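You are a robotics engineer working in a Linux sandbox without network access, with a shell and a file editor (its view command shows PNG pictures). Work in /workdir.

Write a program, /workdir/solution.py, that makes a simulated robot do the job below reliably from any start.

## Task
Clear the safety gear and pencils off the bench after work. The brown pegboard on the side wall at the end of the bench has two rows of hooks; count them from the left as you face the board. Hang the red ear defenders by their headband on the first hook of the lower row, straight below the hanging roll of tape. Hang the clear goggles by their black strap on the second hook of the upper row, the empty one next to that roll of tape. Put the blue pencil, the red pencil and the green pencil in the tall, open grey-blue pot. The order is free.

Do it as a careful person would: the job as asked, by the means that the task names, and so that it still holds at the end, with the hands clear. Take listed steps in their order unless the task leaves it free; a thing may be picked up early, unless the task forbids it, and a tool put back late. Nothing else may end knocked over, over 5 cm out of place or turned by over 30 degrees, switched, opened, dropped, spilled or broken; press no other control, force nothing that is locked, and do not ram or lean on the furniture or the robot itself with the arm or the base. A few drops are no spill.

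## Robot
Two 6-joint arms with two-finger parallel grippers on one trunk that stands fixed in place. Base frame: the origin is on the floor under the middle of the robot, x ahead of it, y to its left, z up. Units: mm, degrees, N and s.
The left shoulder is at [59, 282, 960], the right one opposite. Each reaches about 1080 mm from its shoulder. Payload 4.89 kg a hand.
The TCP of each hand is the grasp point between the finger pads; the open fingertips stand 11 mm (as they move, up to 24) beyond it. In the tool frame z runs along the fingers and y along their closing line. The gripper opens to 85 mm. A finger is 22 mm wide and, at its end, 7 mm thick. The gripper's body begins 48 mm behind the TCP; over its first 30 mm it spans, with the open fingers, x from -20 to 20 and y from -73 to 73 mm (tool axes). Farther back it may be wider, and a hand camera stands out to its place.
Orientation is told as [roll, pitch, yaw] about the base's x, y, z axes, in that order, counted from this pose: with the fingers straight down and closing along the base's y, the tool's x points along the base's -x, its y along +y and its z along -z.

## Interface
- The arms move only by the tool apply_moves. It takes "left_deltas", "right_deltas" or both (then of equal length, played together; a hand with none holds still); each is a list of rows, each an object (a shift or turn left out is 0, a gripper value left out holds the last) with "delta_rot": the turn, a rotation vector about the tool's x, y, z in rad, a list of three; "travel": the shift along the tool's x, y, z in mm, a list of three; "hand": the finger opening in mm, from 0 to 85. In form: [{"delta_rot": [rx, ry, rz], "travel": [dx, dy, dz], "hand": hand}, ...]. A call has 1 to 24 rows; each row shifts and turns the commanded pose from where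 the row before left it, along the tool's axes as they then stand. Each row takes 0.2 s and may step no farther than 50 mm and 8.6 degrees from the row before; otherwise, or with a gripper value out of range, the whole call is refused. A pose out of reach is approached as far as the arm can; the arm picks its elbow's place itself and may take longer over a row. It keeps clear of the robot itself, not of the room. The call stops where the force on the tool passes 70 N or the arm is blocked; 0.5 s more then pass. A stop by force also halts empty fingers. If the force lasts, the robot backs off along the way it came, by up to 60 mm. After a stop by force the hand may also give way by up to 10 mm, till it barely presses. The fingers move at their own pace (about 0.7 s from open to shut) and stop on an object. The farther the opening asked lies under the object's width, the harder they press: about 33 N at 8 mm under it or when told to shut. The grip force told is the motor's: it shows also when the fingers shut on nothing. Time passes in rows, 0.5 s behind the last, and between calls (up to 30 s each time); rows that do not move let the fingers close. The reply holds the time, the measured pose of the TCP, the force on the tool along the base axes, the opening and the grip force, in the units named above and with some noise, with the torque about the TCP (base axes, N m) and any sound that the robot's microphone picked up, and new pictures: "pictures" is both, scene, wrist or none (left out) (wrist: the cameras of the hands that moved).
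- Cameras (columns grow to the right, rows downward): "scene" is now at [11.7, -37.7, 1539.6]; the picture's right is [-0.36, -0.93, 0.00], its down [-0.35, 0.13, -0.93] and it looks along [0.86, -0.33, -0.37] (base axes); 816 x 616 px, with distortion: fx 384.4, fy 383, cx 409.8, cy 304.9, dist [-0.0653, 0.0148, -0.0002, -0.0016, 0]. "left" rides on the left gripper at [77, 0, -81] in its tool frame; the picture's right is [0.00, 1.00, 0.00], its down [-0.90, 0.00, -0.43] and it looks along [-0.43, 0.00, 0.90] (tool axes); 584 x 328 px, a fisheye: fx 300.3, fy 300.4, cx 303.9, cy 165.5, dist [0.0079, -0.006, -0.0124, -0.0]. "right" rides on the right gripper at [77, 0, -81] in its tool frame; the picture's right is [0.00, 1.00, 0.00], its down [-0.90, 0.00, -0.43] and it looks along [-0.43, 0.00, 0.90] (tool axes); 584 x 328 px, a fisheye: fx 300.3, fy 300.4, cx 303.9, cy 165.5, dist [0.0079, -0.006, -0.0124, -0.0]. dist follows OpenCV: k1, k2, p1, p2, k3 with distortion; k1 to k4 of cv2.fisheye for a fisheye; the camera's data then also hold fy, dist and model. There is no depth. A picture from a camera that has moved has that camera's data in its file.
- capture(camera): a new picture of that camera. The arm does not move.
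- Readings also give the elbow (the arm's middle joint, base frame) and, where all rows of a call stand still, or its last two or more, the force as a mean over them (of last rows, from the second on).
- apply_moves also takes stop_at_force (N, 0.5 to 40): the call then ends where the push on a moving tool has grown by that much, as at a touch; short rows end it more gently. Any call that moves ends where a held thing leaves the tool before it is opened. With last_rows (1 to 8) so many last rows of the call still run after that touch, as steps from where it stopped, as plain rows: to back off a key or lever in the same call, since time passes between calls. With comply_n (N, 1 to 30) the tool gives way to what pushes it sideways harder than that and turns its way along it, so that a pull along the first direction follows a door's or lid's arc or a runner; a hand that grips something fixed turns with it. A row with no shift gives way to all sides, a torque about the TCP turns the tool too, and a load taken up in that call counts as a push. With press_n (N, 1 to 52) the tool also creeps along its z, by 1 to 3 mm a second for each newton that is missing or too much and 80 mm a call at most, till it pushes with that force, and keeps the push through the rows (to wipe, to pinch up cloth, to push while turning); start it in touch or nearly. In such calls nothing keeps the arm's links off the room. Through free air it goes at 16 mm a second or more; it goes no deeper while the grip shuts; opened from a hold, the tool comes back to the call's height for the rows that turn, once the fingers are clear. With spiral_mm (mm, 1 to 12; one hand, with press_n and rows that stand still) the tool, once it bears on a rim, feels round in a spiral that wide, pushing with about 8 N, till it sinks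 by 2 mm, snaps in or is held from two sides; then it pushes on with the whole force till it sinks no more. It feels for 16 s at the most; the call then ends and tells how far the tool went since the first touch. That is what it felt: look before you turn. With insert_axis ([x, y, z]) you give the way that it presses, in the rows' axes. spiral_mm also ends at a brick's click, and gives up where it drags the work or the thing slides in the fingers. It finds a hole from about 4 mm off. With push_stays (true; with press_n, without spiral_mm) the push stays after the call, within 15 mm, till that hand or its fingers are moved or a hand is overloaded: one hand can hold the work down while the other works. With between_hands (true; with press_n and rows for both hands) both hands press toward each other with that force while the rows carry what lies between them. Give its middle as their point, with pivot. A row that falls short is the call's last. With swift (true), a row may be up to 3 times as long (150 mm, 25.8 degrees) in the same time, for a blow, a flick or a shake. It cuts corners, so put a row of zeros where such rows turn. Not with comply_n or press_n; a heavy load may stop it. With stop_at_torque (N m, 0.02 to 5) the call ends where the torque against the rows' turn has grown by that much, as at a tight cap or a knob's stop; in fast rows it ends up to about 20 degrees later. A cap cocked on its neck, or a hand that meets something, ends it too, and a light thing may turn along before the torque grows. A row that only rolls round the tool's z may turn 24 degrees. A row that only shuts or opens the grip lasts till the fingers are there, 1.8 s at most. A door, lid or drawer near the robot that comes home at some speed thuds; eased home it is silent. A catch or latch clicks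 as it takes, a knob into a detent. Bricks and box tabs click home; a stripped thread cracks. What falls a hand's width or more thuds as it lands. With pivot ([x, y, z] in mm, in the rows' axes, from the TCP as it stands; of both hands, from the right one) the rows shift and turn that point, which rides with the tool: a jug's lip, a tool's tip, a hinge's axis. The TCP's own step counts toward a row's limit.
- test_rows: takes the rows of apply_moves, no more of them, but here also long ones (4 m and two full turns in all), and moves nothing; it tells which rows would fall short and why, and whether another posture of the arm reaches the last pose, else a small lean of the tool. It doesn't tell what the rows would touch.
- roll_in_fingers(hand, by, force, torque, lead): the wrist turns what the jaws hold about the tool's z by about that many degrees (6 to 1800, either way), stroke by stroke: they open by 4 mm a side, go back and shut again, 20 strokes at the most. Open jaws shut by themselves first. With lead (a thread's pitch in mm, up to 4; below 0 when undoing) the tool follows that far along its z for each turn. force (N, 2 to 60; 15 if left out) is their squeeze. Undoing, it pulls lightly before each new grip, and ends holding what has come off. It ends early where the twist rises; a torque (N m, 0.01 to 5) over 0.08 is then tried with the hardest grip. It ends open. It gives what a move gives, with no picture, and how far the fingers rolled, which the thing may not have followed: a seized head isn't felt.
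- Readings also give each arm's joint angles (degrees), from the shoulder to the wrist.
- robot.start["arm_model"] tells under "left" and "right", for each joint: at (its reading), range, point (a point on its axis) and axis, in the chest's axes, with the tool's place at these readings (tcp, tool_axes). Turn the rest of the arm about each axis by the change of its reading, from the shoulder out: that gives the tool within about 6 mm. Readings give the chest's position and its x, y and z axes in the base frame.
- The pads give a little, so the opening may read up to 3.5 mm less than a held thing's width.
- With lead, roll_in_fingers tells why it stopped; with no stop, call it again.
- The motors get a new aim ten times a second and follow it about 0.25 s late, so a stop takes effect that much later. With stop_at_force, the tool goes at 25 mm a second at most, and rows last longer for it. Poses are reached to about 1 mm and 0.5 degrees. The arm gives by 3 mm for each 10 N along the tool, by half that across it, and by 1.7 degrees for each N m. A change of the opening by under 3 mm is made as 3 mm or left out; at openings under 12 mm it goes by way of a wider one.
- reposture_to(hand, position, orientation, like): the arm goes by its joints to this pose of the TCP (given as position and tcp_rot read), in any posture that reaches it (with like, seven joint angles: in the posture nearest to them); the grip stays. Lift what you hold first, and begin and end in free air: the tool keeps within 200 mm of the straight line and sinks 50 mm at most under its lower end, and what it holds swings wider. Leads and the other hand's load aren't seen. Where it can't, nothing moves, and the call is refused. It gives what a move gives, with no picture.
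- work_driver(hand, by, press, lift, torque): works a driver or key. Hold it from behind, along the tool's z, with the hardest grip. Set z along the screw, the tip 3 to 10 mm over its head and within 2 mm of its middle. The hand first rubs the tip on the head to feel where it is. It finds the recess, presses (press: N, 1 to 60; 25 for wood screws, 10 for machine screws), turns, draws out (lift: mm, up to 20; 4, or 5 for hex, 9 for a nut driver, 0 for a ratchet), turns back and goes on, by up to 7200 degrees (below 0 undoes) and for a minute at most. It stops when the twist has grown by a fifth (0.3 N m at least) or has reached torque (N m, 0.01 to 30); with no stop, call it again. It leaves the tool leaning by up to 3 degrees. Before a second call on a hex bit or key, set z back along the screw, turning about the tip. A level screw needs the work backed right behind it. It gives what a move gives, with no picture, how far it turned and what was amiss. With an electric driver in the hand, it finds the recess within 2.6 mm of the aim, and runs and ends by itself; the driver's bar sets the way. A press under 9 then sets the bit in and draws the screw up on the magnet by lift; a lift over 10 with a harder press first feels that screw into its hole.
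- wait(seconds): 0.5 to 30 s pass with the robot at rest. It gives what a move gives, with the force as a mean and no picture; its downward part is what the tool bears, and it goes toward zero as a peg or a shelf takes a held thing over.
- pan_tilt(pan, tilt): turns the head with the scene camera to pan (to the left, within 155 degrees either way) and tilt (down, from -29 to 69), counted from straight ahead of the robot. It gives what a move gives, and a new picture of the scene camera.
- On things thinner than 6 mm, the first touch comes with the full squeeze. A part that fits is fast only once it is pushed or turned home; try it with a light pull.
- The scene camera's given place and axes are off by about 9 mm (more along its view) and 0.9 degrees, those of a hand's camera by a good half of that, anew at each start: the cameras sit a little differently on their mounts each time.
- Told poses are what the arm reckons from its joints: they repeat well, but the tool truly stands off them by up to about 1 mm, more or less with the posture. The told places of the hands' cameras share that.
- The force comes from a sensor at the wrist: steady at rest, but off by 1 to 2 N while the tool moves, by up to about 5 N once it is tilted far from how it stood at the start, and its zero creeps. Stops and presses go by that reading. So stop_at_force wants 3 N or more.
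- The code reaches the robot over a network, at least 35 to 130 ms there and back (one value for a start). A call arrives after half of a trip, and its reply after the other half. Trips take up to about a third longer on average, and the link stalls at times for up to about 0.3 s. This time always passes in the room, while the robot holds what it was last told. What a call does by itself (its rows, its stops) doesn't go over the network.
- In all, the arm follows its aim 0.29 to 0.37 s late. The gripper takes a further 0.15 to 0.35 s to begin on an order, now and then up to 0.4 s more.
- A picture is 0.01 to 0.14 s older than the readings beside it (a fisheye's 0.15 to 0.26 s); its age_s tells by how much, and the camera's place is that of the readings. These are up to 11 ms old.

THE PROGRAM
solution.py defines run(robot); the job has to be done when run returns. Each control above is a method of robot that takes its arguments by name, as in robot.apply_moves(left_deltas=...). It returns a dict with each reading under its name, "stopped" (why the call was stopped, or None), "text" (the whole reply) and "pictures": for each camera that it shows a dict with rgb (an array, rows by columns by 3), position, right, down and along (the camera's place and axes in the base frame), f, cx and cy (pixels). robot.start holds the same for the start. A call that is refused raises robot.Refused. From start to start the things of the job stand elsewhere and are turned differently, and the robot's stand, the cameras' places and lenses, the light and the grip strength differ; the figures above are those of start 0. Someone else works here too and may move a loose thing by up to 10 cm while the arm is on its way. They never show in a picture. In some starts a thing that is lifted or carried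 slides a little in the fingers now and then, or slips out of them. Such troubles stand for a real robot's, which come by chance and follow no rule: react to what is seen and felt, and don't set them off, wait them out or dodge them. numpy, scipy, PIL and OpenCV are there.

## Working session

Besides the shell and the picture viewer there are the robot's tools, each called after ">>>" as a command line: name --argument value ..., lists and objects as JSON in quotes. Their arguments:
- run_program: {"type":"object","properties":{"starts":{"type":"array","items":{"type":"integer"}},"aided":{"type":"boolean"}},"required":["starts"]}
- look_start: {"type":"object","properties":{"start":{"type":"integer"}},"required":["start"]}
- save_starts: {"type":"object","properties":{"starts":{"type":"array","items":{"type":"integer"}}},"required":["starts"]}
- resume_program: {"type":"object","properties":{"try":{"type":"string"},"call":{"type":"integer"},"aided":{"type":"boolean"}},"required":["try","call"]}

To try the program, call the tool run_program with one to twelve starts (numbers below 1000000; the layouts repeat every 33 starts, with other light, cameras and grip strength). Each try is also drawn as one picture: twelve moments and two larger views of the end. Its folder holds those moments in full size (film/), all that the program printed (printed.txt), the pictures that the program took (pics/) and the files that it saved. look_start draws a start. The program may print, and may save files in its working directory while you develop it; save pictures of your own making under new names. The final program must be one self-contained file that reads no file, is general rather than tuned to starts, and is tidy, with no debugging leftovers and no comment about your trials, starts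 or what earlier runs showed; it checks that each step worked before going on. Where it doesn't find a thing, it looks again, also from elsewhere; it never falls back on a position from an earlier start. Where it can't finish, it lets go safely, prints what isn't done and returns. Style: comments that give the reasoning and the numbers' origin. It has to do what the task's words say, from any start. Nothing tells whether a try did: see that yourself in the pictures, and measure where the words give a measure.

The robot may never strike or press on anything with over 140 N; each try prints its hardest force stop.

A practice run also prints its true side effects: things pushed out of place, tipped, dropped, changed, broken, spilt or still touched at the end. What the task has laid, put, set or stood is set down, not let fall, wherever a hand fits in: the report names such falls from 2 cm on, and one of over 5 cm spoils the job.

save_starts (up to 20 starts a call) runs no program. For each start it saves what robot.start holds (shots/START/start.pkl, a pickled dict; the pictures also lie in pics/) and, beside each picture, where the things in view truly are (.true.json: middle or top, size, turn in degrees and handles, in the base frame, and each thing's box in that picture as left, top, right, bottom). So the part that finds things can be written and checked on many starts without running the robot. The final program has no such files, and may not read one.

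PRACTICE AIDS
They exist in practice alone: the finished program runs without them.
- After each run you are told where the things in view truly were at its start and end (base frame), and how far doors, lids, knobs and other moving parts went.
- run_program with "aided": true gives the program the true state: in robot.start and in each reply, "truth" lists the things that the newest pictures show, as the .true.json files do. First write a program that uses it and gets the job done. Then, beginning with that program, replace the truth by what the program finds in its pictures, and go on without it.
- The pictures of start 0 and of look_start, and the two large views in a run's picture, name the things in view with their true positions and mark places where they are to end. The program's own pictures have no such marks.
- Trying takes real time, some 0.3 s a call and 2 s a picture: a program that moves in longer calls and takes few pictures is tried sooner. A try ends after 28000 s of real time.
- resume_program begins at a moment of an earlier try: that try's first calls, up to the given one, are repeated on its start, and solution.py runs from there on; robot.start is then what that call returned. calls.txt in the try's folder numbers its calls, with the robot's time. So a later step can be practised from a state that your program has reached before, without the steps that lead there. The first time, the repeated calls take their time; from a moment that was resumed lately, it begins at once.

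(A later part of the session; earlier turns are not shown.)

View /workdir/runs/002_start1/pics/000_scene.png

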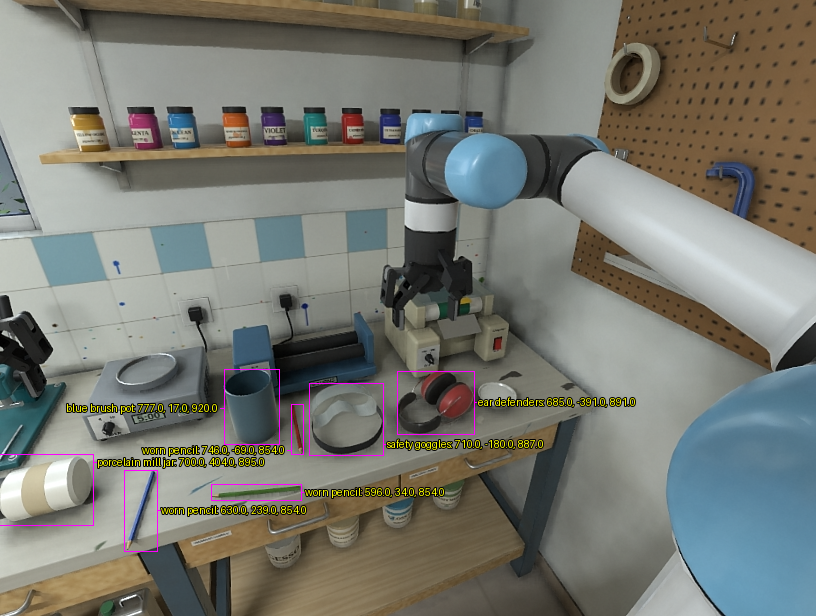

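```bash
cd /workdir; cat > tab.py <<'E'
import json,glob,pickle
for s in range(33):
    T={}
    for c in ['scene','left','right']:
        for t in json.load(open(f'shots/{s}/pics/000_{c}.true.json'))['things']:
            T[(t['name'],tuple(t.get('centre',t.get('top'))))]=t
    st=pickle.load(open(f'shots/{s}/start.pkl','rb'))
    print('---',s,st['head pan, tilt'],st['left_position'],st['right_position'],st['chest position'])
    for k in sorted(T):
        t=T[k]
        print('   ',k[0],k[1],t['size'],t['yaw'],t.get('tilt'),t.get('foot_top_z'),t.get('handles',''))
E
python3 tab.py
python3 - <<'E'
import cv2,numpy as np
for k in range(3):
    ims=[cv2.resize(cv2.imread(f'/workdir/shots/{s}/pics/000_scene.png'),(544,411),interpolation=cv2.INTER_AREA) for s in range(k*12,min(33,k*12+12))]
    while len(ims)<12: ims.append(ims[0]*0)
    cv2.imwrite(f'/workdir/pics/sheet{k}.png',np.vstack([np.hstack(ims[i*3:i*3+3]) for i in range(4)]))
E
```

```text
--- 0 [-21.1, 22.0] [512.9, 282.0, 1229.7] [513.1, -282.8, 1229.4] [0.0, -0.1, 959.9]
    blue brush pot (846.0, 50.0, 920.0) [100.0, 100.0, 140.0] 164.0 0 [850.0, 990.0] 
    ear defenders (750.0, -370.0, 891.0) [126.0, 191.0, 82.0] 90.0 0 [850.0, 932.0] [[660.0, -370.0, 867.0]]
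    porcelain mill jar (750.0, 404.0, 895.0) [128.0, 90.0, 90.0] 90.0 0 [850.0, 940.0] 
    safety goggles (809.0, -153.0, 887.0) [164.0, 159.0, 76.0] 88.0 1 [849.0, 926.0] 
    top second tool board hook (551.0, -778.0, 1656.0) [6.0, 38.0] -180.0 None None 
    worn pencil (699.0, 232.0, 854.0) [175.0, 8.0, 7.0] 151.0 0 [850.0, 857.0] 
    worn pencil (702.0, 79.0, 854.0) [175.0, 8.0, 7.0] -70.0 0 [850.0, 857.0] 
    worn pencil (817.0, 230.0, 854.0) [175.0, 8.0, 7.0] 100.0 0 [850.0, 857.0] 
--- 1 [-22.6, 26.3] [512.5, 281.8, 1230.0] [512.6, -282.7, 1230.0] [0.1, -0.0, 960.0]
    blue brush pot (777.0, 17.0, 920.0) [100.0, 100.0, 140.0] -107.0 0 [850.0, 990.0] 
    ear defenders (685.0, -391.0, 891.0) [126.0, 191.0, 82.0] 14.0 0 [850.0, 932.0] [[663.0, -304.0, 867.0]]
    porcelain mill jar (700.0, 404.0, 895.0) [128.0, 90.0, 90.0] 90.0 0 [850.0, 940.0] 
    safety goggles (710.0, -180.0, 887.0) [164.0, 159.0, 76.0] 90.0 1 [849.0, 926.0] 
    top second tool board hook (501.0, -778.0, 1656.0) [6.0, 38.0] -180.0 None None 
    worn pencil (596.0, 34.0, 854.0) [175.0, 8.0, 7.0] 77.0 0 [850.0, 857.0] 
    worn pencil (630.0, 239.0, 854.0) [175.0, 8.0, 7.0] 174.0 0 [850.0, 857.0] 
    worn pencil (746.0, -69.0, 854.0) [175.0, 8.0, 7.0] 179.0 0 [850.0, 857.0] 
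--- 2 [-22.9, 23.5] [512.8, 281.9, 1229.0] [513.0, -282.6, 1229.4] [0.2, -0.1, 960.0]
    blue brush pot (803.0, 22.0, 920.0) [100.0, 100.0, 140.0] 90.0 0 [850.0, 990.0] 
    ear defenders (700.0, -370.0, 891.0) [126.0, 191.0, 82.0] 90.0 0 [850.0, 932.0] [[610.0, -370.0, 867.0]]
    porcelain mill jar (700.0, 404.0, 895.0) [128.0, 90.0, 90.0] 90.0 0 [850.0, 940.0] 
    safety goggles (638.0, -187.0, 887.0) [164.0, 159.0, 76.0] 15.0 1 [849.0, 926.0] 
    top second tool board hook (501.0, -778.0, 1656.0) [6.0, 38.0] -180.0 None None 
    worn pencil (668.0, 242.0, 854.0) [175.0, 8.0, 7.0] 166.0 0 [850.0, 857.0] 
    worn pencil (700.0, 41.0, 854.0) [175.0, 8.0, 7.0] -97.0 0 [850.0, 857.0] 
    worn pencil (734.0, 183.0, 854.0) [175.0, 8.0, 7.0] 179.0 0 [850.0, 857.0] 
--- 3 [-22.2, 24.6] [512.6, 282.1, 1229.8] [512.3, -281.8, 1229.1] [-0.1, 0.1, 959.9]
    blue brush pot (798.0, -27.0, 920.0) [100.0, 100.0, 140.0] -169.0 0 [850.0, 990.0] 
    ear defenders (700.0, -370.0, 891.0) [126.0, 191.0, 82.0] 90.0 0 [850.0, 932.0] [[610.0, -370.0, 867.0]]
    porcelain mill jar (700.0, 404.0, 895.0) [128.0, 90.0, 90.0] 90.0 0 [850.0, 940.0] 
    safety goggles (710.0, -180.0, 887.0) [164.0, 159.0, 76.0] 90.0 1 [849.0, 926.0] 
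    top second tool board hook (501.0, -778.0, 1656.0) [6.0, 38.0] -180.0 None None 
    worn pencil (629.0, 166.0, 854.0) [175.0, 8.0, 7.0] 87.0 0 [850.0, 857.0] 
    worn pencil (686.0, 131.0, 854.0) [175.0, 8.0, 7.0] 73.0 0 [850.0, 857.0] 
    worn pencil (749.0, 160.0, 854.0) [175.0, 8.0, 7.0] 86.0 0 [850.0, 857.0] 
--- 4 [-22.5, 27.0] [512.8, 282.3, 1229.5] [513.3, -281.9, 1229.6] [0.1, 0.1, 959.9]
    blue brush pot (780.0, 0.0, 920.0) [100.0, 100.0, 140.0] 90.0 0 [850.0, 990.0] 
    ear defenders (700.0, -370.0, 891.0) [126.0, 191.0, 82.0] 90.0 0 [850.0, 932.0] [[610.0, -370.0, 867.0]]
    porcelain mill jar (700.0, 404.0, 895.0) [128.0, 90.0, 90.0] 90.0 0 [850.0, 940.0] 
    safety goggles (647.0, -160.0, 887.0) [164.0, 159.0, 76.0] 8.0 1 [849.0, 926.0] 
    top second tool board hook (501.0, -778.0, 1656.0) [6.0, 38.0] -180.0 None None 
    worn pencil (620.0, 50.0, 854.0) [175.0, 8.0, 7.0] 90.0 0 [850.0, 857.0] 
    worn pencil (683.0, 117.0, 854.0) [175.0, 8.0, 7.0] 72.0 0 [850.0, 857.0] 
    worn pencil (714.0, 253.0, 854.0) [175.0, 8.0, 7.0] 167.0 0 [850.0, 857.0] 
--- 5 [-20.5, 25.7] [512.7, 281.9, 1229.4] [512.9, -282.2, 1229.5] [0.0, 0.0, 959.8]
    blue brush pot (833.0, 44.0, 920.0) [100.0, 100.0, 140.0] 178.0 0 [850.0, 990.0] 
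    ear defenders (723.0, -398.0, 891.0) [126.0, 191.0, 82.0] 121.0 0 [850.0, 932.0] [[646.0, -444.0, 867.0]]
    porcelain mill jar (750.0, 404.0, 895.0) [128.0, 90.0, 90.0] 90.0 0 [850.0, 940.0] 
    safety goggles (788.0, -172.0, 887.0) [164.0, 159.0, 76.0] -103.0 1 [849.0, 926.0] 
    top second tool board hook (551.0, -778.0, 1656.0) [6.0, 38.0] -180.0 None None 
    worn pencil (688.0, 186.0, 854.0) [175.0, 8.0, 7.0] -164.0 0 [850.0, 857.0] 
    worn pencil (720.0, 50.0, 854.0) [175.0, 8.0, 7.0] 90.0 0 [850.0, 857.0] 
    worn pencil (811.0, 209.0, 854.0) [175.0, 8.0, 7.0] 93.0 0 [850.0, 857.0] 
--- 6 [-20.1, 25.6] [513.1, 282.6, 1230.2] [512.9, -282.5, 1228.8] [-0.1, -0.0, 960.0]
    blue brush pot (839.0, 31.0, 920.0) [100.0, 100.0, 140.0] 71.0 0 [850.0, 990.0] 
    ear defenders (750.0, -370.0, 891.0) [126.0, 191.0, 82.0] 90.0 0 [850.0, 932.0] [[660.0, -370.0, 867.0]]
    porcelain mill jar (750.0, 404.0, 895.0) [128.0, 90.0, 90.0] 90.0 0 [850.0, 940.0] 
    safety goggles (739.0, -154.0, 887.0) [164.0, 159.0, 76.0] -82.0 1 [849.0, 926.0] 
    top second tool board hook (551.0, -778.0, 1656.0) [6.0, 38.0] -180.0 None None 
    worn pencil (661.0, 187.0, 854.0) [175.0, 8.0, 7.0] -109.0 0 [850.0, 857.0] 
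    worn pencil (743.0, 98.0, 854.0) [175.0, 8.0, 7.0] 84.0 0 [850.0, 857.0] 
    worn pencil (795.0, 269.0, 854.0) [175.0, 8.0, 7.0] -171.0 0 [850.0, 857.0] 
--- 7 [-21.9, 21.5] [512.7, 282.2, 1230.0] [513.1, -282.6, 1229.5] [-0.1, -0.0, 959.9]
    blue brush pot (780.0, 0.0, 920.0) [100.0, 100.0, 140.0] 90.0 0 [850.0, 990.0] 
    ear defenders (663.0, -363.0, 891.0) [126.0, 191.0, 82.0] 82.0 0 [850.0, 932.0] [[574.0, -350.0, 867.0]]
    porcelain mill jar (700.0, 404.0, 895.0) [128.0, 90.0, 90.0] 90.0 0 [850.0, 940.0] 
    safety goggles (751.0, -164.0, 887.0) [164.0, 159.0, 76.0] -105.0 1 [849.0, 926.0] 
    top second tool board hook (501.0, -778.0, 1656.0) [6.0, 38.0] -180.0 None None 
    worn pencil (620.0, 50.0, 854.0) [175.0, 8.0, 7.0] 90.0 0 [850.0, 857.0] 
    worn pencil (674.0, 179.0, 854.0) [175.0, 8.0, 7.0] -168.0 0 [850.0, 857.0] 
    worn pencil (676.0, 36.0, 854.0) [175.0, 8.0, 7.0] 104.0 0 [850.0, 857.0] 
--- 8 [-21.8, 23.2] [512.8, 282.1, 1229.8] [513.0, -282.2, 1229.8] [0.1, -0.1, 959.8]
    blue brush pot (840.0, 42.0, 920.0) [100.0, 100.0, 140.0] 138.0 0 [850.0, 990.0] 
    ear defenders (750.0, -370.0, 891.0) [126.0, 191.0, 82.0] 90.0 0 [850.0, 932.0] [[660.0, -370.0, 867.0]]
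    porcelain mill jar (750.0, 404.0, 895.0) [128.0, 90.0, 90.0] 90.0 0 [850.0, 940.0] 
    safety goggles (790.0, -200.0, 887.0) [164.0, 159.0, 76.0] 173.0 1 [849.0, 926.0] 
    top second tool board hook (551.0, -778.0, 1656.0) [6.0, 38.0] -180.0 None None 
    worn pencil (641.0, 150.0, 854.0) [175.0, 8.0, 7.0] 73.0 0 [850.0, 857.0] 
    worn pencil (713.0, 68.0, 854.0) [175.0, 8.0, 7.0] 77.0 0 [850.0, 857.0] 
    worn pencil (761.0, 244.0, 854.0) [175.0, 8.0, 7.0] 35.0 0 [850.0, 857.0] 
--- 9 [-23.2, 26.4] [512.6, 282.3, 1230.3] [512.6, -282.0, 1229.7] [0.0, 0.1, 960.1]
    blue brush pot (757.0, -37.0, 920.0) [100.0, 100.0, 140.0] -32.0 0 [850.0, 990.0] 
    bottom left tool board hook (678.0, -828.0, 1453.0) [6.0, 38.0] -180.0 None None 
    ear defenders (700.0, -420.0, 891.0) [126.0, 191.0, 82.0] 90.0 0 [850.0, 932.0] [[610.0, -420.0, 867.0]]
    porcelain mill jar (700.0, 354.0, 895.0) [128.0, 90.0, 90.0] 90.0 0 [850.0, 940.0] 
    safety goggles (756.0, -250.0, 887.0) [164.0, 159.0, 76.0] -8.0 1 [849.0, 926.0] 
    top second tool board hook (501.0, -828.0, 1656.0) [6.0, 38.0] -180.0 None None 
    worn pencil (611.0, 63.0, 854.0) [175.0, 8.0, 7.0] -89.0 0 [850.0, 857.0] 
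    worn pencil (646.0, 220.0, 854.0) [175.0, 8.0, 7.0] -31.0 0 [850.0, 857.0] 
    worn pencil (774.0, 149.0, 854.0) [175.0, 8.0, 7.0] -111.0 0 [850.0, 857.0] 
--- 10 [-18.7, 22.8] [512.9, 282.0, 1229.9] [513.3, -281.9, 1230.0] [-0.1, -0.0, 960.1]
    blue brush pot (840.0, 29.0, 920.0) [100.0, 100.0, 140.0] -73.0 0 [850.0, 990.0] 
    ear defenders (750.0, -370.0, 891.0) [126.0, 191.0, 82.0] 90.0 0 [850.0, 932.0] [[660.0, -370.0, 867.0]]
    porcelain mill jar (750.0, 404.0, 895.0) [128.0, 90.0, 90.0] 90.0 0 [850.0, 940.0] 
    safety goggles (808.0, -187.0, 887.0) [164.0, 159.0, 76.0] -80.0 1 [849.0, 926.0] 
    top second tool board hook (551.0, -778.0, 1656.0) [6.0, 38.0] -180.0 None None 
    worn pencil (638.0, 97.0, 854.0) [175.0, 8.0, 7.0] -83.0 0 [850.0, 857.0] 
    worn pencil (704.0, 24.0, 854.0) [175.0, 8.0, 7.0] -98.0 0 [850.0, 857.0] 
    worn pencil (825.0, 202.0, 854.0) [175.0, 8.0, 7.0] -126.0 0 [850.0, 857.0] 
--- 11 [-20.8, 24.9] [512.4, 281.8, 1228.9] [512.7, -282.0, 1229.9] [-0.0, -0.0, 959.9]
    blue brush pot (830.0, -50.0, 920.0) [100.0, 100.0, 140.0] 90.0 0 [850.0, 990.0] 
    ear defenders (725.0, -440.0, 891.0) [126.0, 191.0, 82.0] 34.0 0 [850.0, 932.0] [[675.0, -365.0, 867.0]]
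    porcelain mill jar (750.0, 354.0, 895.0) [128.0, 90.0, 90.0] 90.0 0 [850.0, 940.0] 
    safety goggles (710.0, -215.0, 887.0) [164.0, 159.0, 76.0] 81.0 1 [849.0, 926.0] 
    top second tool board hook (551.0, -828.0, 1656.0) [6.0, 38.0] -180.0 None None 
    worn pencil (661.0, 25.0, 854.0) [175.0, 8.0, 7.0] -99.0 0 [850.0, 857.0] 
    worn pencil (734.0, 17.0, 854.0) [175.0, 8.0, 7.0] 108.0 0 [850.0, 857.0] 
    worn pencil (770.0, 259.0, 854.0) [175.0, 8.0, 7.0] 4.0 0 [850.0, 857.0] 
--- 12 [-19.9, 24.3] [512.6, 281.8, 1229.8] [512.6, -281.8, 1230.2] [-0.2, -0.1, 960.1]
    blue brush pot (758.0, -3.0, 920.0) [100.0, 100.0, 140.0] 16.0 0 [850.0, 990.0] 
    ear defenders (700.0, -370.0, 891.0) [126.0, 191.0, 82.0] 90.0 0 [850.0, 932.0] [[610.0, -370.0, 867.0]]
    porcelain mill jar (700.0, 404.0, 895.0) [128.0, 90.0, 90.0] 90.0 0 [850.0, 940.0] 
    safety goggles (670.0, -183.0, 887.0) [164.0, 159.0, 76.0] 21.0 1 [849.0, 926.0] 
    top second tool board hook (501.0, -778.0, 1656.0) [6.0, 38.0] -180.0 None None 
    worn pencil (625.0, 23.0, 854.0) [175.0, 8.0, 7.0] 79.0 0 [850.0, 857.0] 
    worn pencil (652.0, 294.0, 854.0) [175.0, 8.0, 7.0] 16.0 0 [850.0, 857.0] 
    worn pencil (670.0, 50.0, 854.0) [175.0, 8.0, 7.0] 90.0 0 [850.0, 857.0] 
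--- 13 [-23.8, 21.9] [513.2, 282.1, 1229.4] [513.0, -281.8, 1229.3] [0.1, 0.1, 960.0]
    blue brush pot (796.0, -25.0, 920.0) [100.0, 100.0, 140.0] 12.0 0 [850.0, 990.0] 
    bottom left tool board hook (678.0, -828.0, 1453.0) [6.0, 38.0] -180.0 None None 
    ear defenders (675.0, -422.0, 891.0) [126.0, 191.0, 82.0] 82.0 0 [850.0, 932.0] [[586.0, -409.0, 867.0]]
    porcelain mill jar (700.0, 354.0, 895.0) [128.0, 90.0, 90.0] 90.0 0 [850.0, 940.0] 
    safety goggles (682.0, -190.0, 887.0) [164.0, 159.0, 76.0] 89.0 1 [849.0, 926.0] 
    top second tool board hook (501.0, -828.0, 1656.0) [6.0, 38.0] -180.0 None None 
    worn pencil (620.0, 0.0, 854.0) [175.0, 8.0, 7.0] 90.0 0 [850.0, 857.0] 
    worn pencil (666.0, 17.0, 854.0) [175.0, 8.0, 7.0] -80.0 0 [850.0, 857.0] 
    worn pencil (703.0, 160.0, 854.0) [175.0, 8.0, 7.0] 24.0 0 [850.0, 857.0] 
--- 14 [-22.0, 22.7] [512.6, 282.1, 1229.8] [512.3, -282.1, 1228.9] [0.0, -0.1, 960.0]
    blue brush pot (752.0, 37.0, 920.0) [100.0, 100.0, 140.0] -103.0 0 [850.0, 990.0] 
    ear defenders (694.0, -386.0, 891.0) [126.0, 191.0, 82.0] -179.0 0 [850.0, 932.0] [[696.0, -476.0, 867.0]]
    porcelain mill jar (700.0, 404.0, 895.0) [128.0, 90.0, 90.0] 90.0 0 [850.0, 940.0] 
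    safety goggles (728.0, -164.0, 887.0) [164.0, 159.0, 76.0] 5.0 1 [849.0, 926.0] 
    top second tool board hook (501.0, -778.0, 1656.0) [6.0, 38.0] -180.0 None None 
    worn pencil (620.0, 50.0, 854.0) [175.0, 8.0, 7.0] 90.0 0 [850.0, 857.0] 
    worn pencil (670.0, 50.0, 854.0) [175.0, 8.0, 7.0] 90.0 0 [850.0, 857.0] 
    worn pencil (805.0, 203.0, 854.0) [175.0, 8.0, 7.0] 73.0 0 [850.0, 857.0] 
--- 15 [-28.3, 25.0] [512.9, 282.2, 1229.2] [512.8, -281.8, 1229.5] [-0.0, 0.1, 960.2]
    blue brush pot (831.0, -4.0, 920.0) [100.0, 100.0, 140.0] -160.0 0 [850.0, 990.0] 
    ear defenders (750.0, -420.0, 891.0) [126.0, 191.0, 82.0] 90.0 0 [850.0, 932.0] [[660.0, -420.0, 867.0]]
    porcelain mill jar (750.0, 354.0, 895.0) [128.0, 90.0, 90.0] 90.0 0 [850.0, 940.0] 
    safety goggles (710.0, -229.0, 887.0) [164.0, 159.0, 76.0] 13.0 1 [849.0, 926.0] 
    top second tool board hook (551.0, -828.0, 1656.0) [6.0, 38.0] -180.0 None None 
    worn pencil (644.0, 97.0, 854.0) [175.0, 8.0, 7.0] -86.0 0 [850.0, 857.0] 
    worn pencil (670.0, 0.0, 854.0) [175.0, 8.0, 7.0] 90.0 0 [850.0, 857.0] 
    worn pencil (787.0, 167.0, 854.0) [175.0, 8.0, 7.0] 167.0 0 [850.0, 857.0] 
--- 16 [-18.2, 25.4] [512.7, 282.9, 1229.7] [512.9, -281.8, 1229.6] [0.1, 0.1, 960.0]
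    blue brush pot (697.0, 212.0, 920.0) [100.0, 100.0, 140.0] 75.0 0 [850.0, 990.0] 
    ear defenders (667.0, -407.0, 891.0) [126.0, 191.0, 82.0] 74.0 0 [850.0, 932.0] [[581.0, -382.0, 867.0]]
    porcelain mill jar (700.0, 404.0, 895.0) [128.0, 90.0, 90.0] 90.0 0 [850.0, 940.0] 
    safety goggles (702.0, -190.0, 887.0) [164.0, 159.0, 76.0] -165.0 1 [849.0, 926.0] 
    top second tool board hook (501.0, -778.0, 1656.0) [6.0, 38.0] -180.0 None None 
    worn pencil (588.0, 304.0, 854.0) [175.0, 8.0, 7.0] -78.0 0 [850.0, 857.0] 
    worn pencil (590.0, 43.0, 854.0) [175.0, 8.0, 7.0] 99.0 0 [850.0, 857.0] 
    worn pencil (763.0, 111.0, 854.0) [175.0, 8.0, 7.0] -180.0 0 [850.0, 857.0] 
--- 17 [-20.7, 25.8] [512.9, 281.9, 1230.1] [513.2, -282.0, 1229.7] [-0.2, 0.0, 960.0]
    blue brush pot (803.0, 13.0, 920.0) [100.0, 100.0, 140.0] 166.0 0 [850.0, 990.0] 
    ear defenders (700.0, -370.0, 891.0) [126.0, 191.0, 82.0] 90.0 0 [850.0, 932.0] [[610.0, -370.0, 867.0]]
    porcelain mill jar (700.0, 404.0, 895.0) [128.0, 90.0, 90.0] 90.0 0 [850.0, 940.0] 
    safety goggles (710.0, -180.0, 887.0) [164.0, 159.0, 76.0] 90.0 1 [849.0, 926.0] 
    top second tool board hook (501.0, -778.0, 1656.0) [6.0, 38.0] -180.0 None None 
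    worn pencil (637.0, 89.0, 854.0) [175.0, 8.0, 7.0] -77.0 0 [850.0, 857.0] 
    worn pencil (698.0, 10.0, 854.0) [175.0, 8.0, 7.0] -81.0 0 [850.0, 857.0] 
    worn pencil (719.0, 217.0, 854.0) [175.0, 8.0, 7.0] -168.0 0 [850.0, 857.0] 
--- 18 [-19.3, 24.4] [512.6, 281.2, 1229.7] [512.6, -282.2, 1229.2] [-0.1, -0.1, 960.0]
    blue brush pot (824.0, 84.0, 920.0) [100.0, 100.0, 140.0] 13.0 0 [850.0, 990.0] 
    ear defenders (750.0, -370.0, 891.0) [126.0, 191.0, 82.0] 90.0 0 [850.0, 932.0] [[660.0, -370.0, 867.0]]
    porcelain mill jar (750.0, 404.0, 895.0) [128.0, 90.0, 90.0] 90.0 0 [850.0, 940.0] 
    safety goggles (790.0, -186.0, 887.0) [164.0, 159.0, 76.0] -167.0 1 [849.0, 926.0] 
    top second tool board hook (551.0, -778.0, 1656.0) [6.0, 38.0] -180.0 None None 
    worn pencil (647.0, 173.0, 854.0) [175.0, 8.0, 7.0] -112.0 0 [850.0, 857.0] 
    worn pencil (714.0, 305.0, 854.0) [175.0, 8.0, 7.0] 5.0 0 [850.0, 857.0] 
    worn pencil (728.0, 114.0, 854.0) [175.0, 8.0, 7.0] 87.0 0 [850.0, 857.0] 
--- 19 [-19.4, 28.4] [512.7, 282.0, 1229.0] [513.1, -282.5, 1229.0] [-0.0, -0.1, 959.9]
    blue brush pot (856.0, 41.0, 920.0) [100.0, 100.0, 140.0] -180.0 0 [850.0, 990.0] 
    ear defenders (750.0, -370.0, 891.0) [126.0, 191.0, 82.0] 90.0 0 [850.0, 932.0] [[660.0, -370.0, 867.0]]
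    porcelain mill jar (750.0, 404.0, 895.0) [128.0, 90.0, 90.0] 90.0 0 [850.0, 940.0] 
    safety goggles (704.0, -182.0, 887.0) [164.0, 159.0, 76.0] -163.0 1 [849.0, 926.0] 
    top second tool board hook (551.0, -778.0, 1656.0) [6.0, 38.0] -180.0 None None 
    worn pencil (698.0, -10.0, 854.0) [175.0, 8.0, 7.0] 35.0 0 [850.0, 857.0] 
    worn pencil (751.0, 260.0, 854.0) [175.0, 8.0, 7.0] 19.0 0 [850.0, 857.0] 
    worn pencil (759.0, 183.0, 854.0) [175.0, 8.0, 7.0] -163.0 0 [850.0, 857.0] 
--- 20 [-21.7, 25.3] [512.5, 282.1, 1229.0] [512.9, -281.9, 1230.1] [-0.1, -0.1, 960.2]
    blue brush pot (780.0, 0.0, 920.0) [100.0, 100.0, 140.0] 90.0 0 [850.0, 990.0] 
    ear defenders (700.0, -370.0, 891.0) [126.0, 191.0, 82.0] 90.0 0 [850.0, 932.0] [[610.0, -370.0, 867.0]]
    porcelain mill jar (700.0, 404.0, 895.0) [128.0, 90.0, 90.0] 90.0 0 [850.0, 940.0] 
    safety goggles (736.0, -181.0, 887.0) [164.0, 159.0, 76.0] -98.0 1 [849.0, 926.0] 
    top second tool board hook (501.0, -778.0, 1656.0) [6.0, 38.0] -180.0 None None 
    worn pencil (597.0, 39.0, 854.0) [175.0, 8.0, 7.0] 91.0 0 [850.0, 857.0] 
    worn pencil (733.0, 131.0, 854.0) [175.0, 8.0, 7.0] 131.0 0 [850.0, 857.0] 
    worn pencil (819.0, 208.0, 854.0) [175.0, 8.0, 7.0] 96.0 0 [850.0, 857.0] 
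--- 21 [-22.7, 27.7] [513.0, 281.6, 1228.8] [513.2, -281.8, 1229.0] [-0.0, 0.1, 959.9]
    blue brush pot (719.0, -29.0, 920.0) [100.0, 100.0, 140.0] -77.0 0 [850.0, 990.0] 
    ear defenders (693.0, -434.0, 891.0) [126.0, 191.0, 82.0] 112.0 0 [850.0, 932.0] [[610.0, -467.0, 867.0]]
    porcelain mill jar (700.0, 354.0, 895.0) [128.0, 90.0, 90.0] 90.0 0 [850.0, 940.0] 
    safety goggles (641.0, -224.0, 887.0) [164.0, 159.0, 76.0] 7.0 1 [849.0, 926.0] 
    top second tool board hook (501.0, -828.0, 1656.0) [6.0, 38.0] -180.0 None None 
    worn pencil (620.0, 0.0, 854.0) [175.0, 8.0, 7.0] 90.0 0 [850.0, 857.0] 
    worn pencil (682.0, 140.0, 854.0) [175.0, 8.0, 7.0] 84.0 0 [850.0, 857.0] 
    worn pencil (750.0, 140.0, 854.0) [175.0, 8.0, 7.0] 90.0 0 [850.0, 857.0] 
--- 22 [-22.2, 27.7] [513.3, 281.8, 1229.4] [512.6, -282.2, 1229.0] [-0.1, -0.2, 960.1]
    blue brush pot (764.0, 32.0, 920.0) [100.0, 100.0, 140.0] -89.0 0 [850.0, 990.0] 
    ear defenders (700.0, -370.0, 891.0) [126.0, 191.0, 82.0] 90.0 0 [850.0, 932.0] [[610.0, -370.0, 867.0]]
    porcelain mill jar (700.0, 404.0, 895.0) [128.0, 90.0, 90.0] 90.0 0 [850.0, 940.0] 
    safety goggles (695.0, -166.0, 887.0) [164.0, 159.0, 76.0] 96.0 1 [849.0, 926.0] 
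    top second tool board hook (501.0, -778.0, 1656.0) [6.0, 38.0] -180.0 None None 
    worn pencil (620.0, 50.0, 854.0) [175.0, 8.0, 7.0] 90.0 0 [850.0, 857.0] 
    worn pencil (683.0, 178.0, 854.0) [175.0, 8.0, 7.0] -65.0 0 [850.0, 857.0] 
    worn pencil (762.0, 224.0, 854.0) [175.0, 8.0, 7.0] -98.0 0 [850.0, 857.0] 
--- 23 [-19.6, 22.8] [513.0, 282.1, 1229.6] [512.7, -282.4, 1229.4] [0.2, -0.1, 959.8]
    blue brush pot (780.0, 0.0, 920.0) [100.0, 100.0, 140.0] 90.0 0 [850.0, 990.0] 
    ear defenders (700.0, -370.0, 891.0) [126.0, 191.0, 82.0] 90.0 0 [850.0, 932.0] [[610.0, -370.0, 867.0]]
    porcelain mill jar (700.0, 404.0, 895.0) [128.0, 90.0, 90.0] 90.0 0 [850.0, 940.0] 
    safety goggles (642.0, -185.0, 887.0) [164.0, 159.0, 76.0] -11.0 1 [849.0, 926.0] 
    top second tool board hook (501.0, -778.0, 1656.0) [6.0, 38.0] -180.0 None None 
    worn pencil (618.0, 101.0, 854.0) [175.0, 8.0, 7.0] 78.0 0 [850.0, 857.0] 
    worn pencil (670.0, 50.0, 854.0) [175.0, 8.0, 7.0] 90.0 0 [850.0, 857.0] 
    worn pencil (799.0, 161.0, 854.0) [175.0, 8.0, 7.0] -69.0 0 [850.0, 857.0] 
--- 24 [-20.5, 26.8] [512.9, 281.8, 1229.0] [512.9, -281.9, 1229.6] [0.1, -0.2, 960.0]
    blue brush pot (759.0, 52.0, 920.0) [100.0, 100.0, 140.0] 91.0 0 [850.0, 990.0] 
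    ear defenders (700.0, -370.0, 891.0) [126.0, 191.0, 82.0] 90.0 0 [850.0, 932.0] [[610.0, -370.0, 867.0]]
    porcelain mill jar (700.0, 404.0, 895.0) [128.0, 90.0, 90.0] 90.0 0 [850.0, 940.0] 
    safety goggles (691.0, -177.0, 887.0) [164.0, 159.0, 76.0] -34.0 1 [849.0, 926.0] 
    top second tool board hook (501.0, -778.0, 1656.0) [6.0, 38.0] -180.0 None None 
    worn pencil (615.0, 232.0, 854.0) [175.0, 8.0, 7.0] 57.0 0 [850.0, 857.0] 
    worn pencil (649.0, 54.0, 854.0) [175.0, 8.0, 7.0] -108.0 0 [850.0, 857.0] 
    worn pencil (761.0, 237.0, 854.0) [175.0, 8.0, 7.0] -35.0 0 [850.0, 857.0] 
--- 25 [-27.7, 25.2] [512.9, 282.0, 1230.1] [512.7, -282.0, 1230.0] [0.0, -0.0, 960.1]
    blue brush pot (849.0, 38.0, 920.0) [100.0, 100.0, 140.0] -178.0 0 [850.0, 990.0] 
    ear defenders (750.0, -370.0, 891.0) [126.0, 191.0, 82.0] 90.0 0 [850.0, 932.0] [[660.0, -370.0, 867.0]]
    porcelain mill jar (750.0, 404.0, 895.0) [128.0, 90.0, 90.0] 90.0 0 [850.0, 940.0] 
    safety goggles (820.0, -194.0, 887.0) [164.0, 159.0, 76.0] 92.0 1 [849.0, 926.0] 
    top second tool board hook (551.0, -778.0, 1656.0) [6.0, 38.0] -180.0 None None 
    worn pencil (649.0, -80.0, 854.0) [175.0, 8.0, 7.0] 99.0 0 [850.0, 857.0] 
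    worn pencil (720.0, 50.0, 854.0) [175.0, 8.0, 7.0] 90.0 0 [850.0, 857.0] 
    worn pencil (754.0, 77.0, 854.0) [175.0, 8.0, 7.0] -97.0 0 [850.0, 857.0] 
--- 26 [-19.5, 22.9] [512.7, 282.2, 1230.4] [512.9, -282.1, 1229.2] [-0.0, -0.0, 960.2]
    blue brush pot (771.0, -17.0, 920.0) [100.0, 100.0, 140.0] 0.0 0 [850.0, 990.0] 
    ear defenders (720.0, -384.0, 891.0) [126.0, 191.0, 82.0] -1.0 0 [850.0, 932.0] [[721.0, -294.0, 867.0]]
    porcelain mill jar (700.0, 404.0, 895.0) [128.0, 90.0, 90.0] 90.0 0 [850.0, 940.0] 
    safety goggles (710.0, -180.0, 887.0) [164.0, 159.0, 76.0] 90.0 1 [849.0, 926.0] 
    top second tool board hook (501.0, -778.0, 1656.0) [6.0, 38.0] -180.0 None None 
    worn pencil (643.0, 20.0, 854.0) [175.0, 8.0, 7.0] -91.0 0 [850.0, 857.0] 
    worn pencil (654.0, 215.0, 854.0) [175.0, 8.0, 7.0] 91.0 0 [850.0, 857.0] 
    worn pencil (743.0, 216.0, 854.0) [175.0, 8.0, 7.0] 115.0 0 [850.0, 857.0] 
--- 27 [-18.0, 27.2] [512.6, 281.9, 1229.2] [512.9, -282.2, 1229.2] [0.1, -0.0, 959.9]
    blue brush pot (763.0, -28.0, 920.0) [100.0, 100.0, 140.0] -176.0 0 [850.0, 990.0] 
    ear defenders (682.0, -356.0, 891.0) [126.0, 191.0, 82.0] 78.0 0 [850.0, 932.0] [[594.0, -337.0, 867.0]]
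    porcelain mill jar (700.0, 404.0, 895.0) [128.0, 90.0, 90.0] 90.0 0 [850.0, 940.0] 
    safety goggles (710.0, -180.0, 887.0) [164.0, 159.0, 76.0] 90.0 1 [849.0, 926.0] 
    top second tool board hook (501.0, -778.0, 1656.0) [6.0, 38.0] -180.0 None None 
    worn pencil (616.0, 14.0, 854.0) [175.0, 8.0, 7.0] 117.0 0 [850.0, 857.0] 
    worn pencil (799.0, 384.0, 854.0) [175.0, 8.0, 7.0] 91.0 0 [850.0, 857.0] 
    worn pencil (803.0, 76.0, 854.0) [175.0, 8.0, 7.0] -4.0 0 [850.0, 857.0] 
--- 28 [-21.0, 26.5] [512.7, 281.9, 1229.6] [512.8, -282.1, 1229.7] [-0.2, 0.0, 960.1]
    blue brush pot (771.0, 74.0, 920.0) [100.0, 100.0, 140.0] 89.0 0 [850.0, 990.0] 
    ear defenders (714.0, -388.0, 891.0) [126.0, 191.0, 82.0] 15.0 0 [850.0, 932.0] [[691.0, -301.0, 867.0]]
    porcelain mill jar (700.0, 404.0, 895.0) [128.0, 90.0, 90.0] 90.0 0 [850.0, 940.0] 
    safety goggles (675.0, -155.0, 887.0) [164.0, 159.0, 76.0] 105.0 1 [849.0, 926.0] 
    top second tool board hook (501.0, -778.0, 1656.0) [6.0, 38.0] -180.0 None None 
    worn pencil (589.0, 134.0, 854.0) [175.0, 8.0, 7.0] -106.0 0 [850.0, 857.0] 
    worn pencil (670.0, 50.0, 854.0) [175.0, 8.0, 7.0] 90.0 0 [850.0, 857.0] 
    worn pencil (734.0, 277.0, 854.0) [175.0, 8.0, 7.0] 151.0 0 [850.0, 857.0] 
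--- 29 [-21.9, 26.3] [512.8, 281.9, 1229.9] [512.9, -282.3, 1229.4] [0.1, 0.1, 960.2]
    blue brush pot (778.0, -8.0, 920.0) [100.0, 100.0, 140.0] 143.0 0 [850.0, 990.0] 
    ear defenders (700.0, -370.0, 891.0) [126.0, 191.0, 82.0] 90.0 0 [850.0, 932.0] [[610.0, -370.0, 867.0]]
    porcelain mill jar (700.0, 404.0, 895.0) [128.0, 90.0, 90.0] 90.0 0 [850.0, 940.0] 
    safety goggles (771.0, -178.0, 887.0) [164.0, 159.0, 76.0] 2.0 1 [849.0, 926.0] 
    top second tool board hook (501.0, -778.0, 1656.0) [6.0, 38.0] -180.0 None None 
    worn pencil (610.0, 139.0, 854.0) [175.0, 8.0, 7.0] -108.0 0 [850.0, 857.0] 
    worn pencil (633.0, 275.0, 854.0) [175.0, 8.0, 7.0] -174.0 0 [850.0, 857.0] 
    worn pencil (695.0, 158.0, 854.0) [175.0, 8.0, 7.0] -69.0 0 [850.0, 857.0] 
--- 30 [-24.3, 24.8] [512.9, 282.1, 1230.0] [513.1, -281.9, 1229.3] [0.1, -0.0, 960.0]
    blue brush pot (780.0, -109.0, 920.0) [100.0, 100.0, 140.0] 18.0 0 [850.0, 990.0] 
    bottom left tool board hook (678.0, -878.0, 1453.0) [6.0, 38.0] -180.0 None None 
    ear defenders (700.0, -470.0, 891.0) [126.0, 191.0, 82.0] 90.0 0 [850.0, 932.0] [[610.0, -470.0, 867.0]]
    open ended tube (679.0, 430.0, 862.0) [118.0, 36.0, 25.0] 0.0 0 [850.0, 875.0] 
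    porcelain mill jar (700.0, 304.0, 895.0) [128.0, 90.0, 90.0] 90.0 0 [850.0, 940.0] 
    safety goggles (710.0, -280.0, 887.0) [164.0, 159.0, 76.0] 90.0 1 [849.0, 926.0] 
    top second tool board hook (501.0, -878.0, 1656.0) [6.0, 38.0] -180.0 None None 
    worn pencil (621.0, 20.0, 854.0) [175.0, 8.0, 7.0] -81.0 0 [850.0, 857.0] 
    worn pencil (729.0, 136.0, 854.0) [175.0, 8.0, 7.0] -105.0 0 [850.0, 857.0] 
    worn pencil (812.0, 216.0, 854.0) [175.0, 8.0, 7.0] -78.0 0 [850.0, 857.0] 
--- 31 [-21.6, 25.4] [512.9, 282.1, 1229.9] [513.0, -281.7, 1229.6] [-0.1, -0.2, 960.0]
    blue brush pot (801.0, 7.0, 920.0) [100.0, 100.0, 140.0] -101.0 0 [850.0, 990.0] 
    ear defenders (722.0, -394.0, 891.0) [126.0, 191.0, 82.0] -178.0 0 [850.0, 932.0] [[725.0, -484.0, 867.0]]
    porcelain mill jar (700.0, 404.0, 895.0) [128.0, 90.0, 90.0] 90.0 0 [850.0, 940.0] 
    safety goggles (662.0, -159.0, 887.0) [164.0, 159.0, 76.0] 86.0 1 [849.0, 926.0] 
    top second tool board hook (500.0, -778.0, 1656.0) [6.0, 38.0] -180.0 None None 
    worn pencil (608.0, 18.0, 854.0) [175.0, 8.0, 7.0] -125.0 0 [850.0, 857.0] 
    worn pencil (617.0, 233.0, 854.0) [175.0, 8.0, 7.0] -103.0 0 [850.0, 857.0] 
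    worn pencil (715.0, 181.0, 854.0) [175.0, 8.0, 7.0] 108.0 0 [850.0, 857.0] 
--- 32 [-20.1, 28.5] [512.5, 282.2, 1229.7] [512.8, -282.5, 1229.0] [-0.2, -0.1, 960.1]
    blue brush pot (762.0, 20.0, 920.0) [100.0, 100.0, 140.0] -37.0 0 [850.0, 990.0] 
    ear defenders (700.0, -370.0, 891.0) [126.0, 191.0, 82.0] 90.0 0 [850.0, 932.0] [[610.0, -370.0, 867.0]]
    porcelain mill jar (700.0, 404.0, 895.0) [128.0, 90.0, 90.0] 90.0 0 [850.0, 940.0] 
    safety goggles (710.0, -180.0, 887.0) [164.0, 159.0, 76.0] 90.0 1 [849.0, 926.0] 
    top second tool board hook (501.0, -778.0, 1656.0) [6.0, 38.0] -180.0 None None 
    worn pencil (605.0, 16.0, 854.0) [175.0, 8.0, 7.0] 71.0 0 [850.0, 857.0] 
    worn pencil (665.0, 278.0, 854.0) [175.0, 8.0, 7.0] 153.0 0 [850.0, 857.0] 
    worn pencil (670.0, 50.0, 854.0) [175.0, 8.0, 7.0] 90.0 0 [850.0, 857.0] 
```

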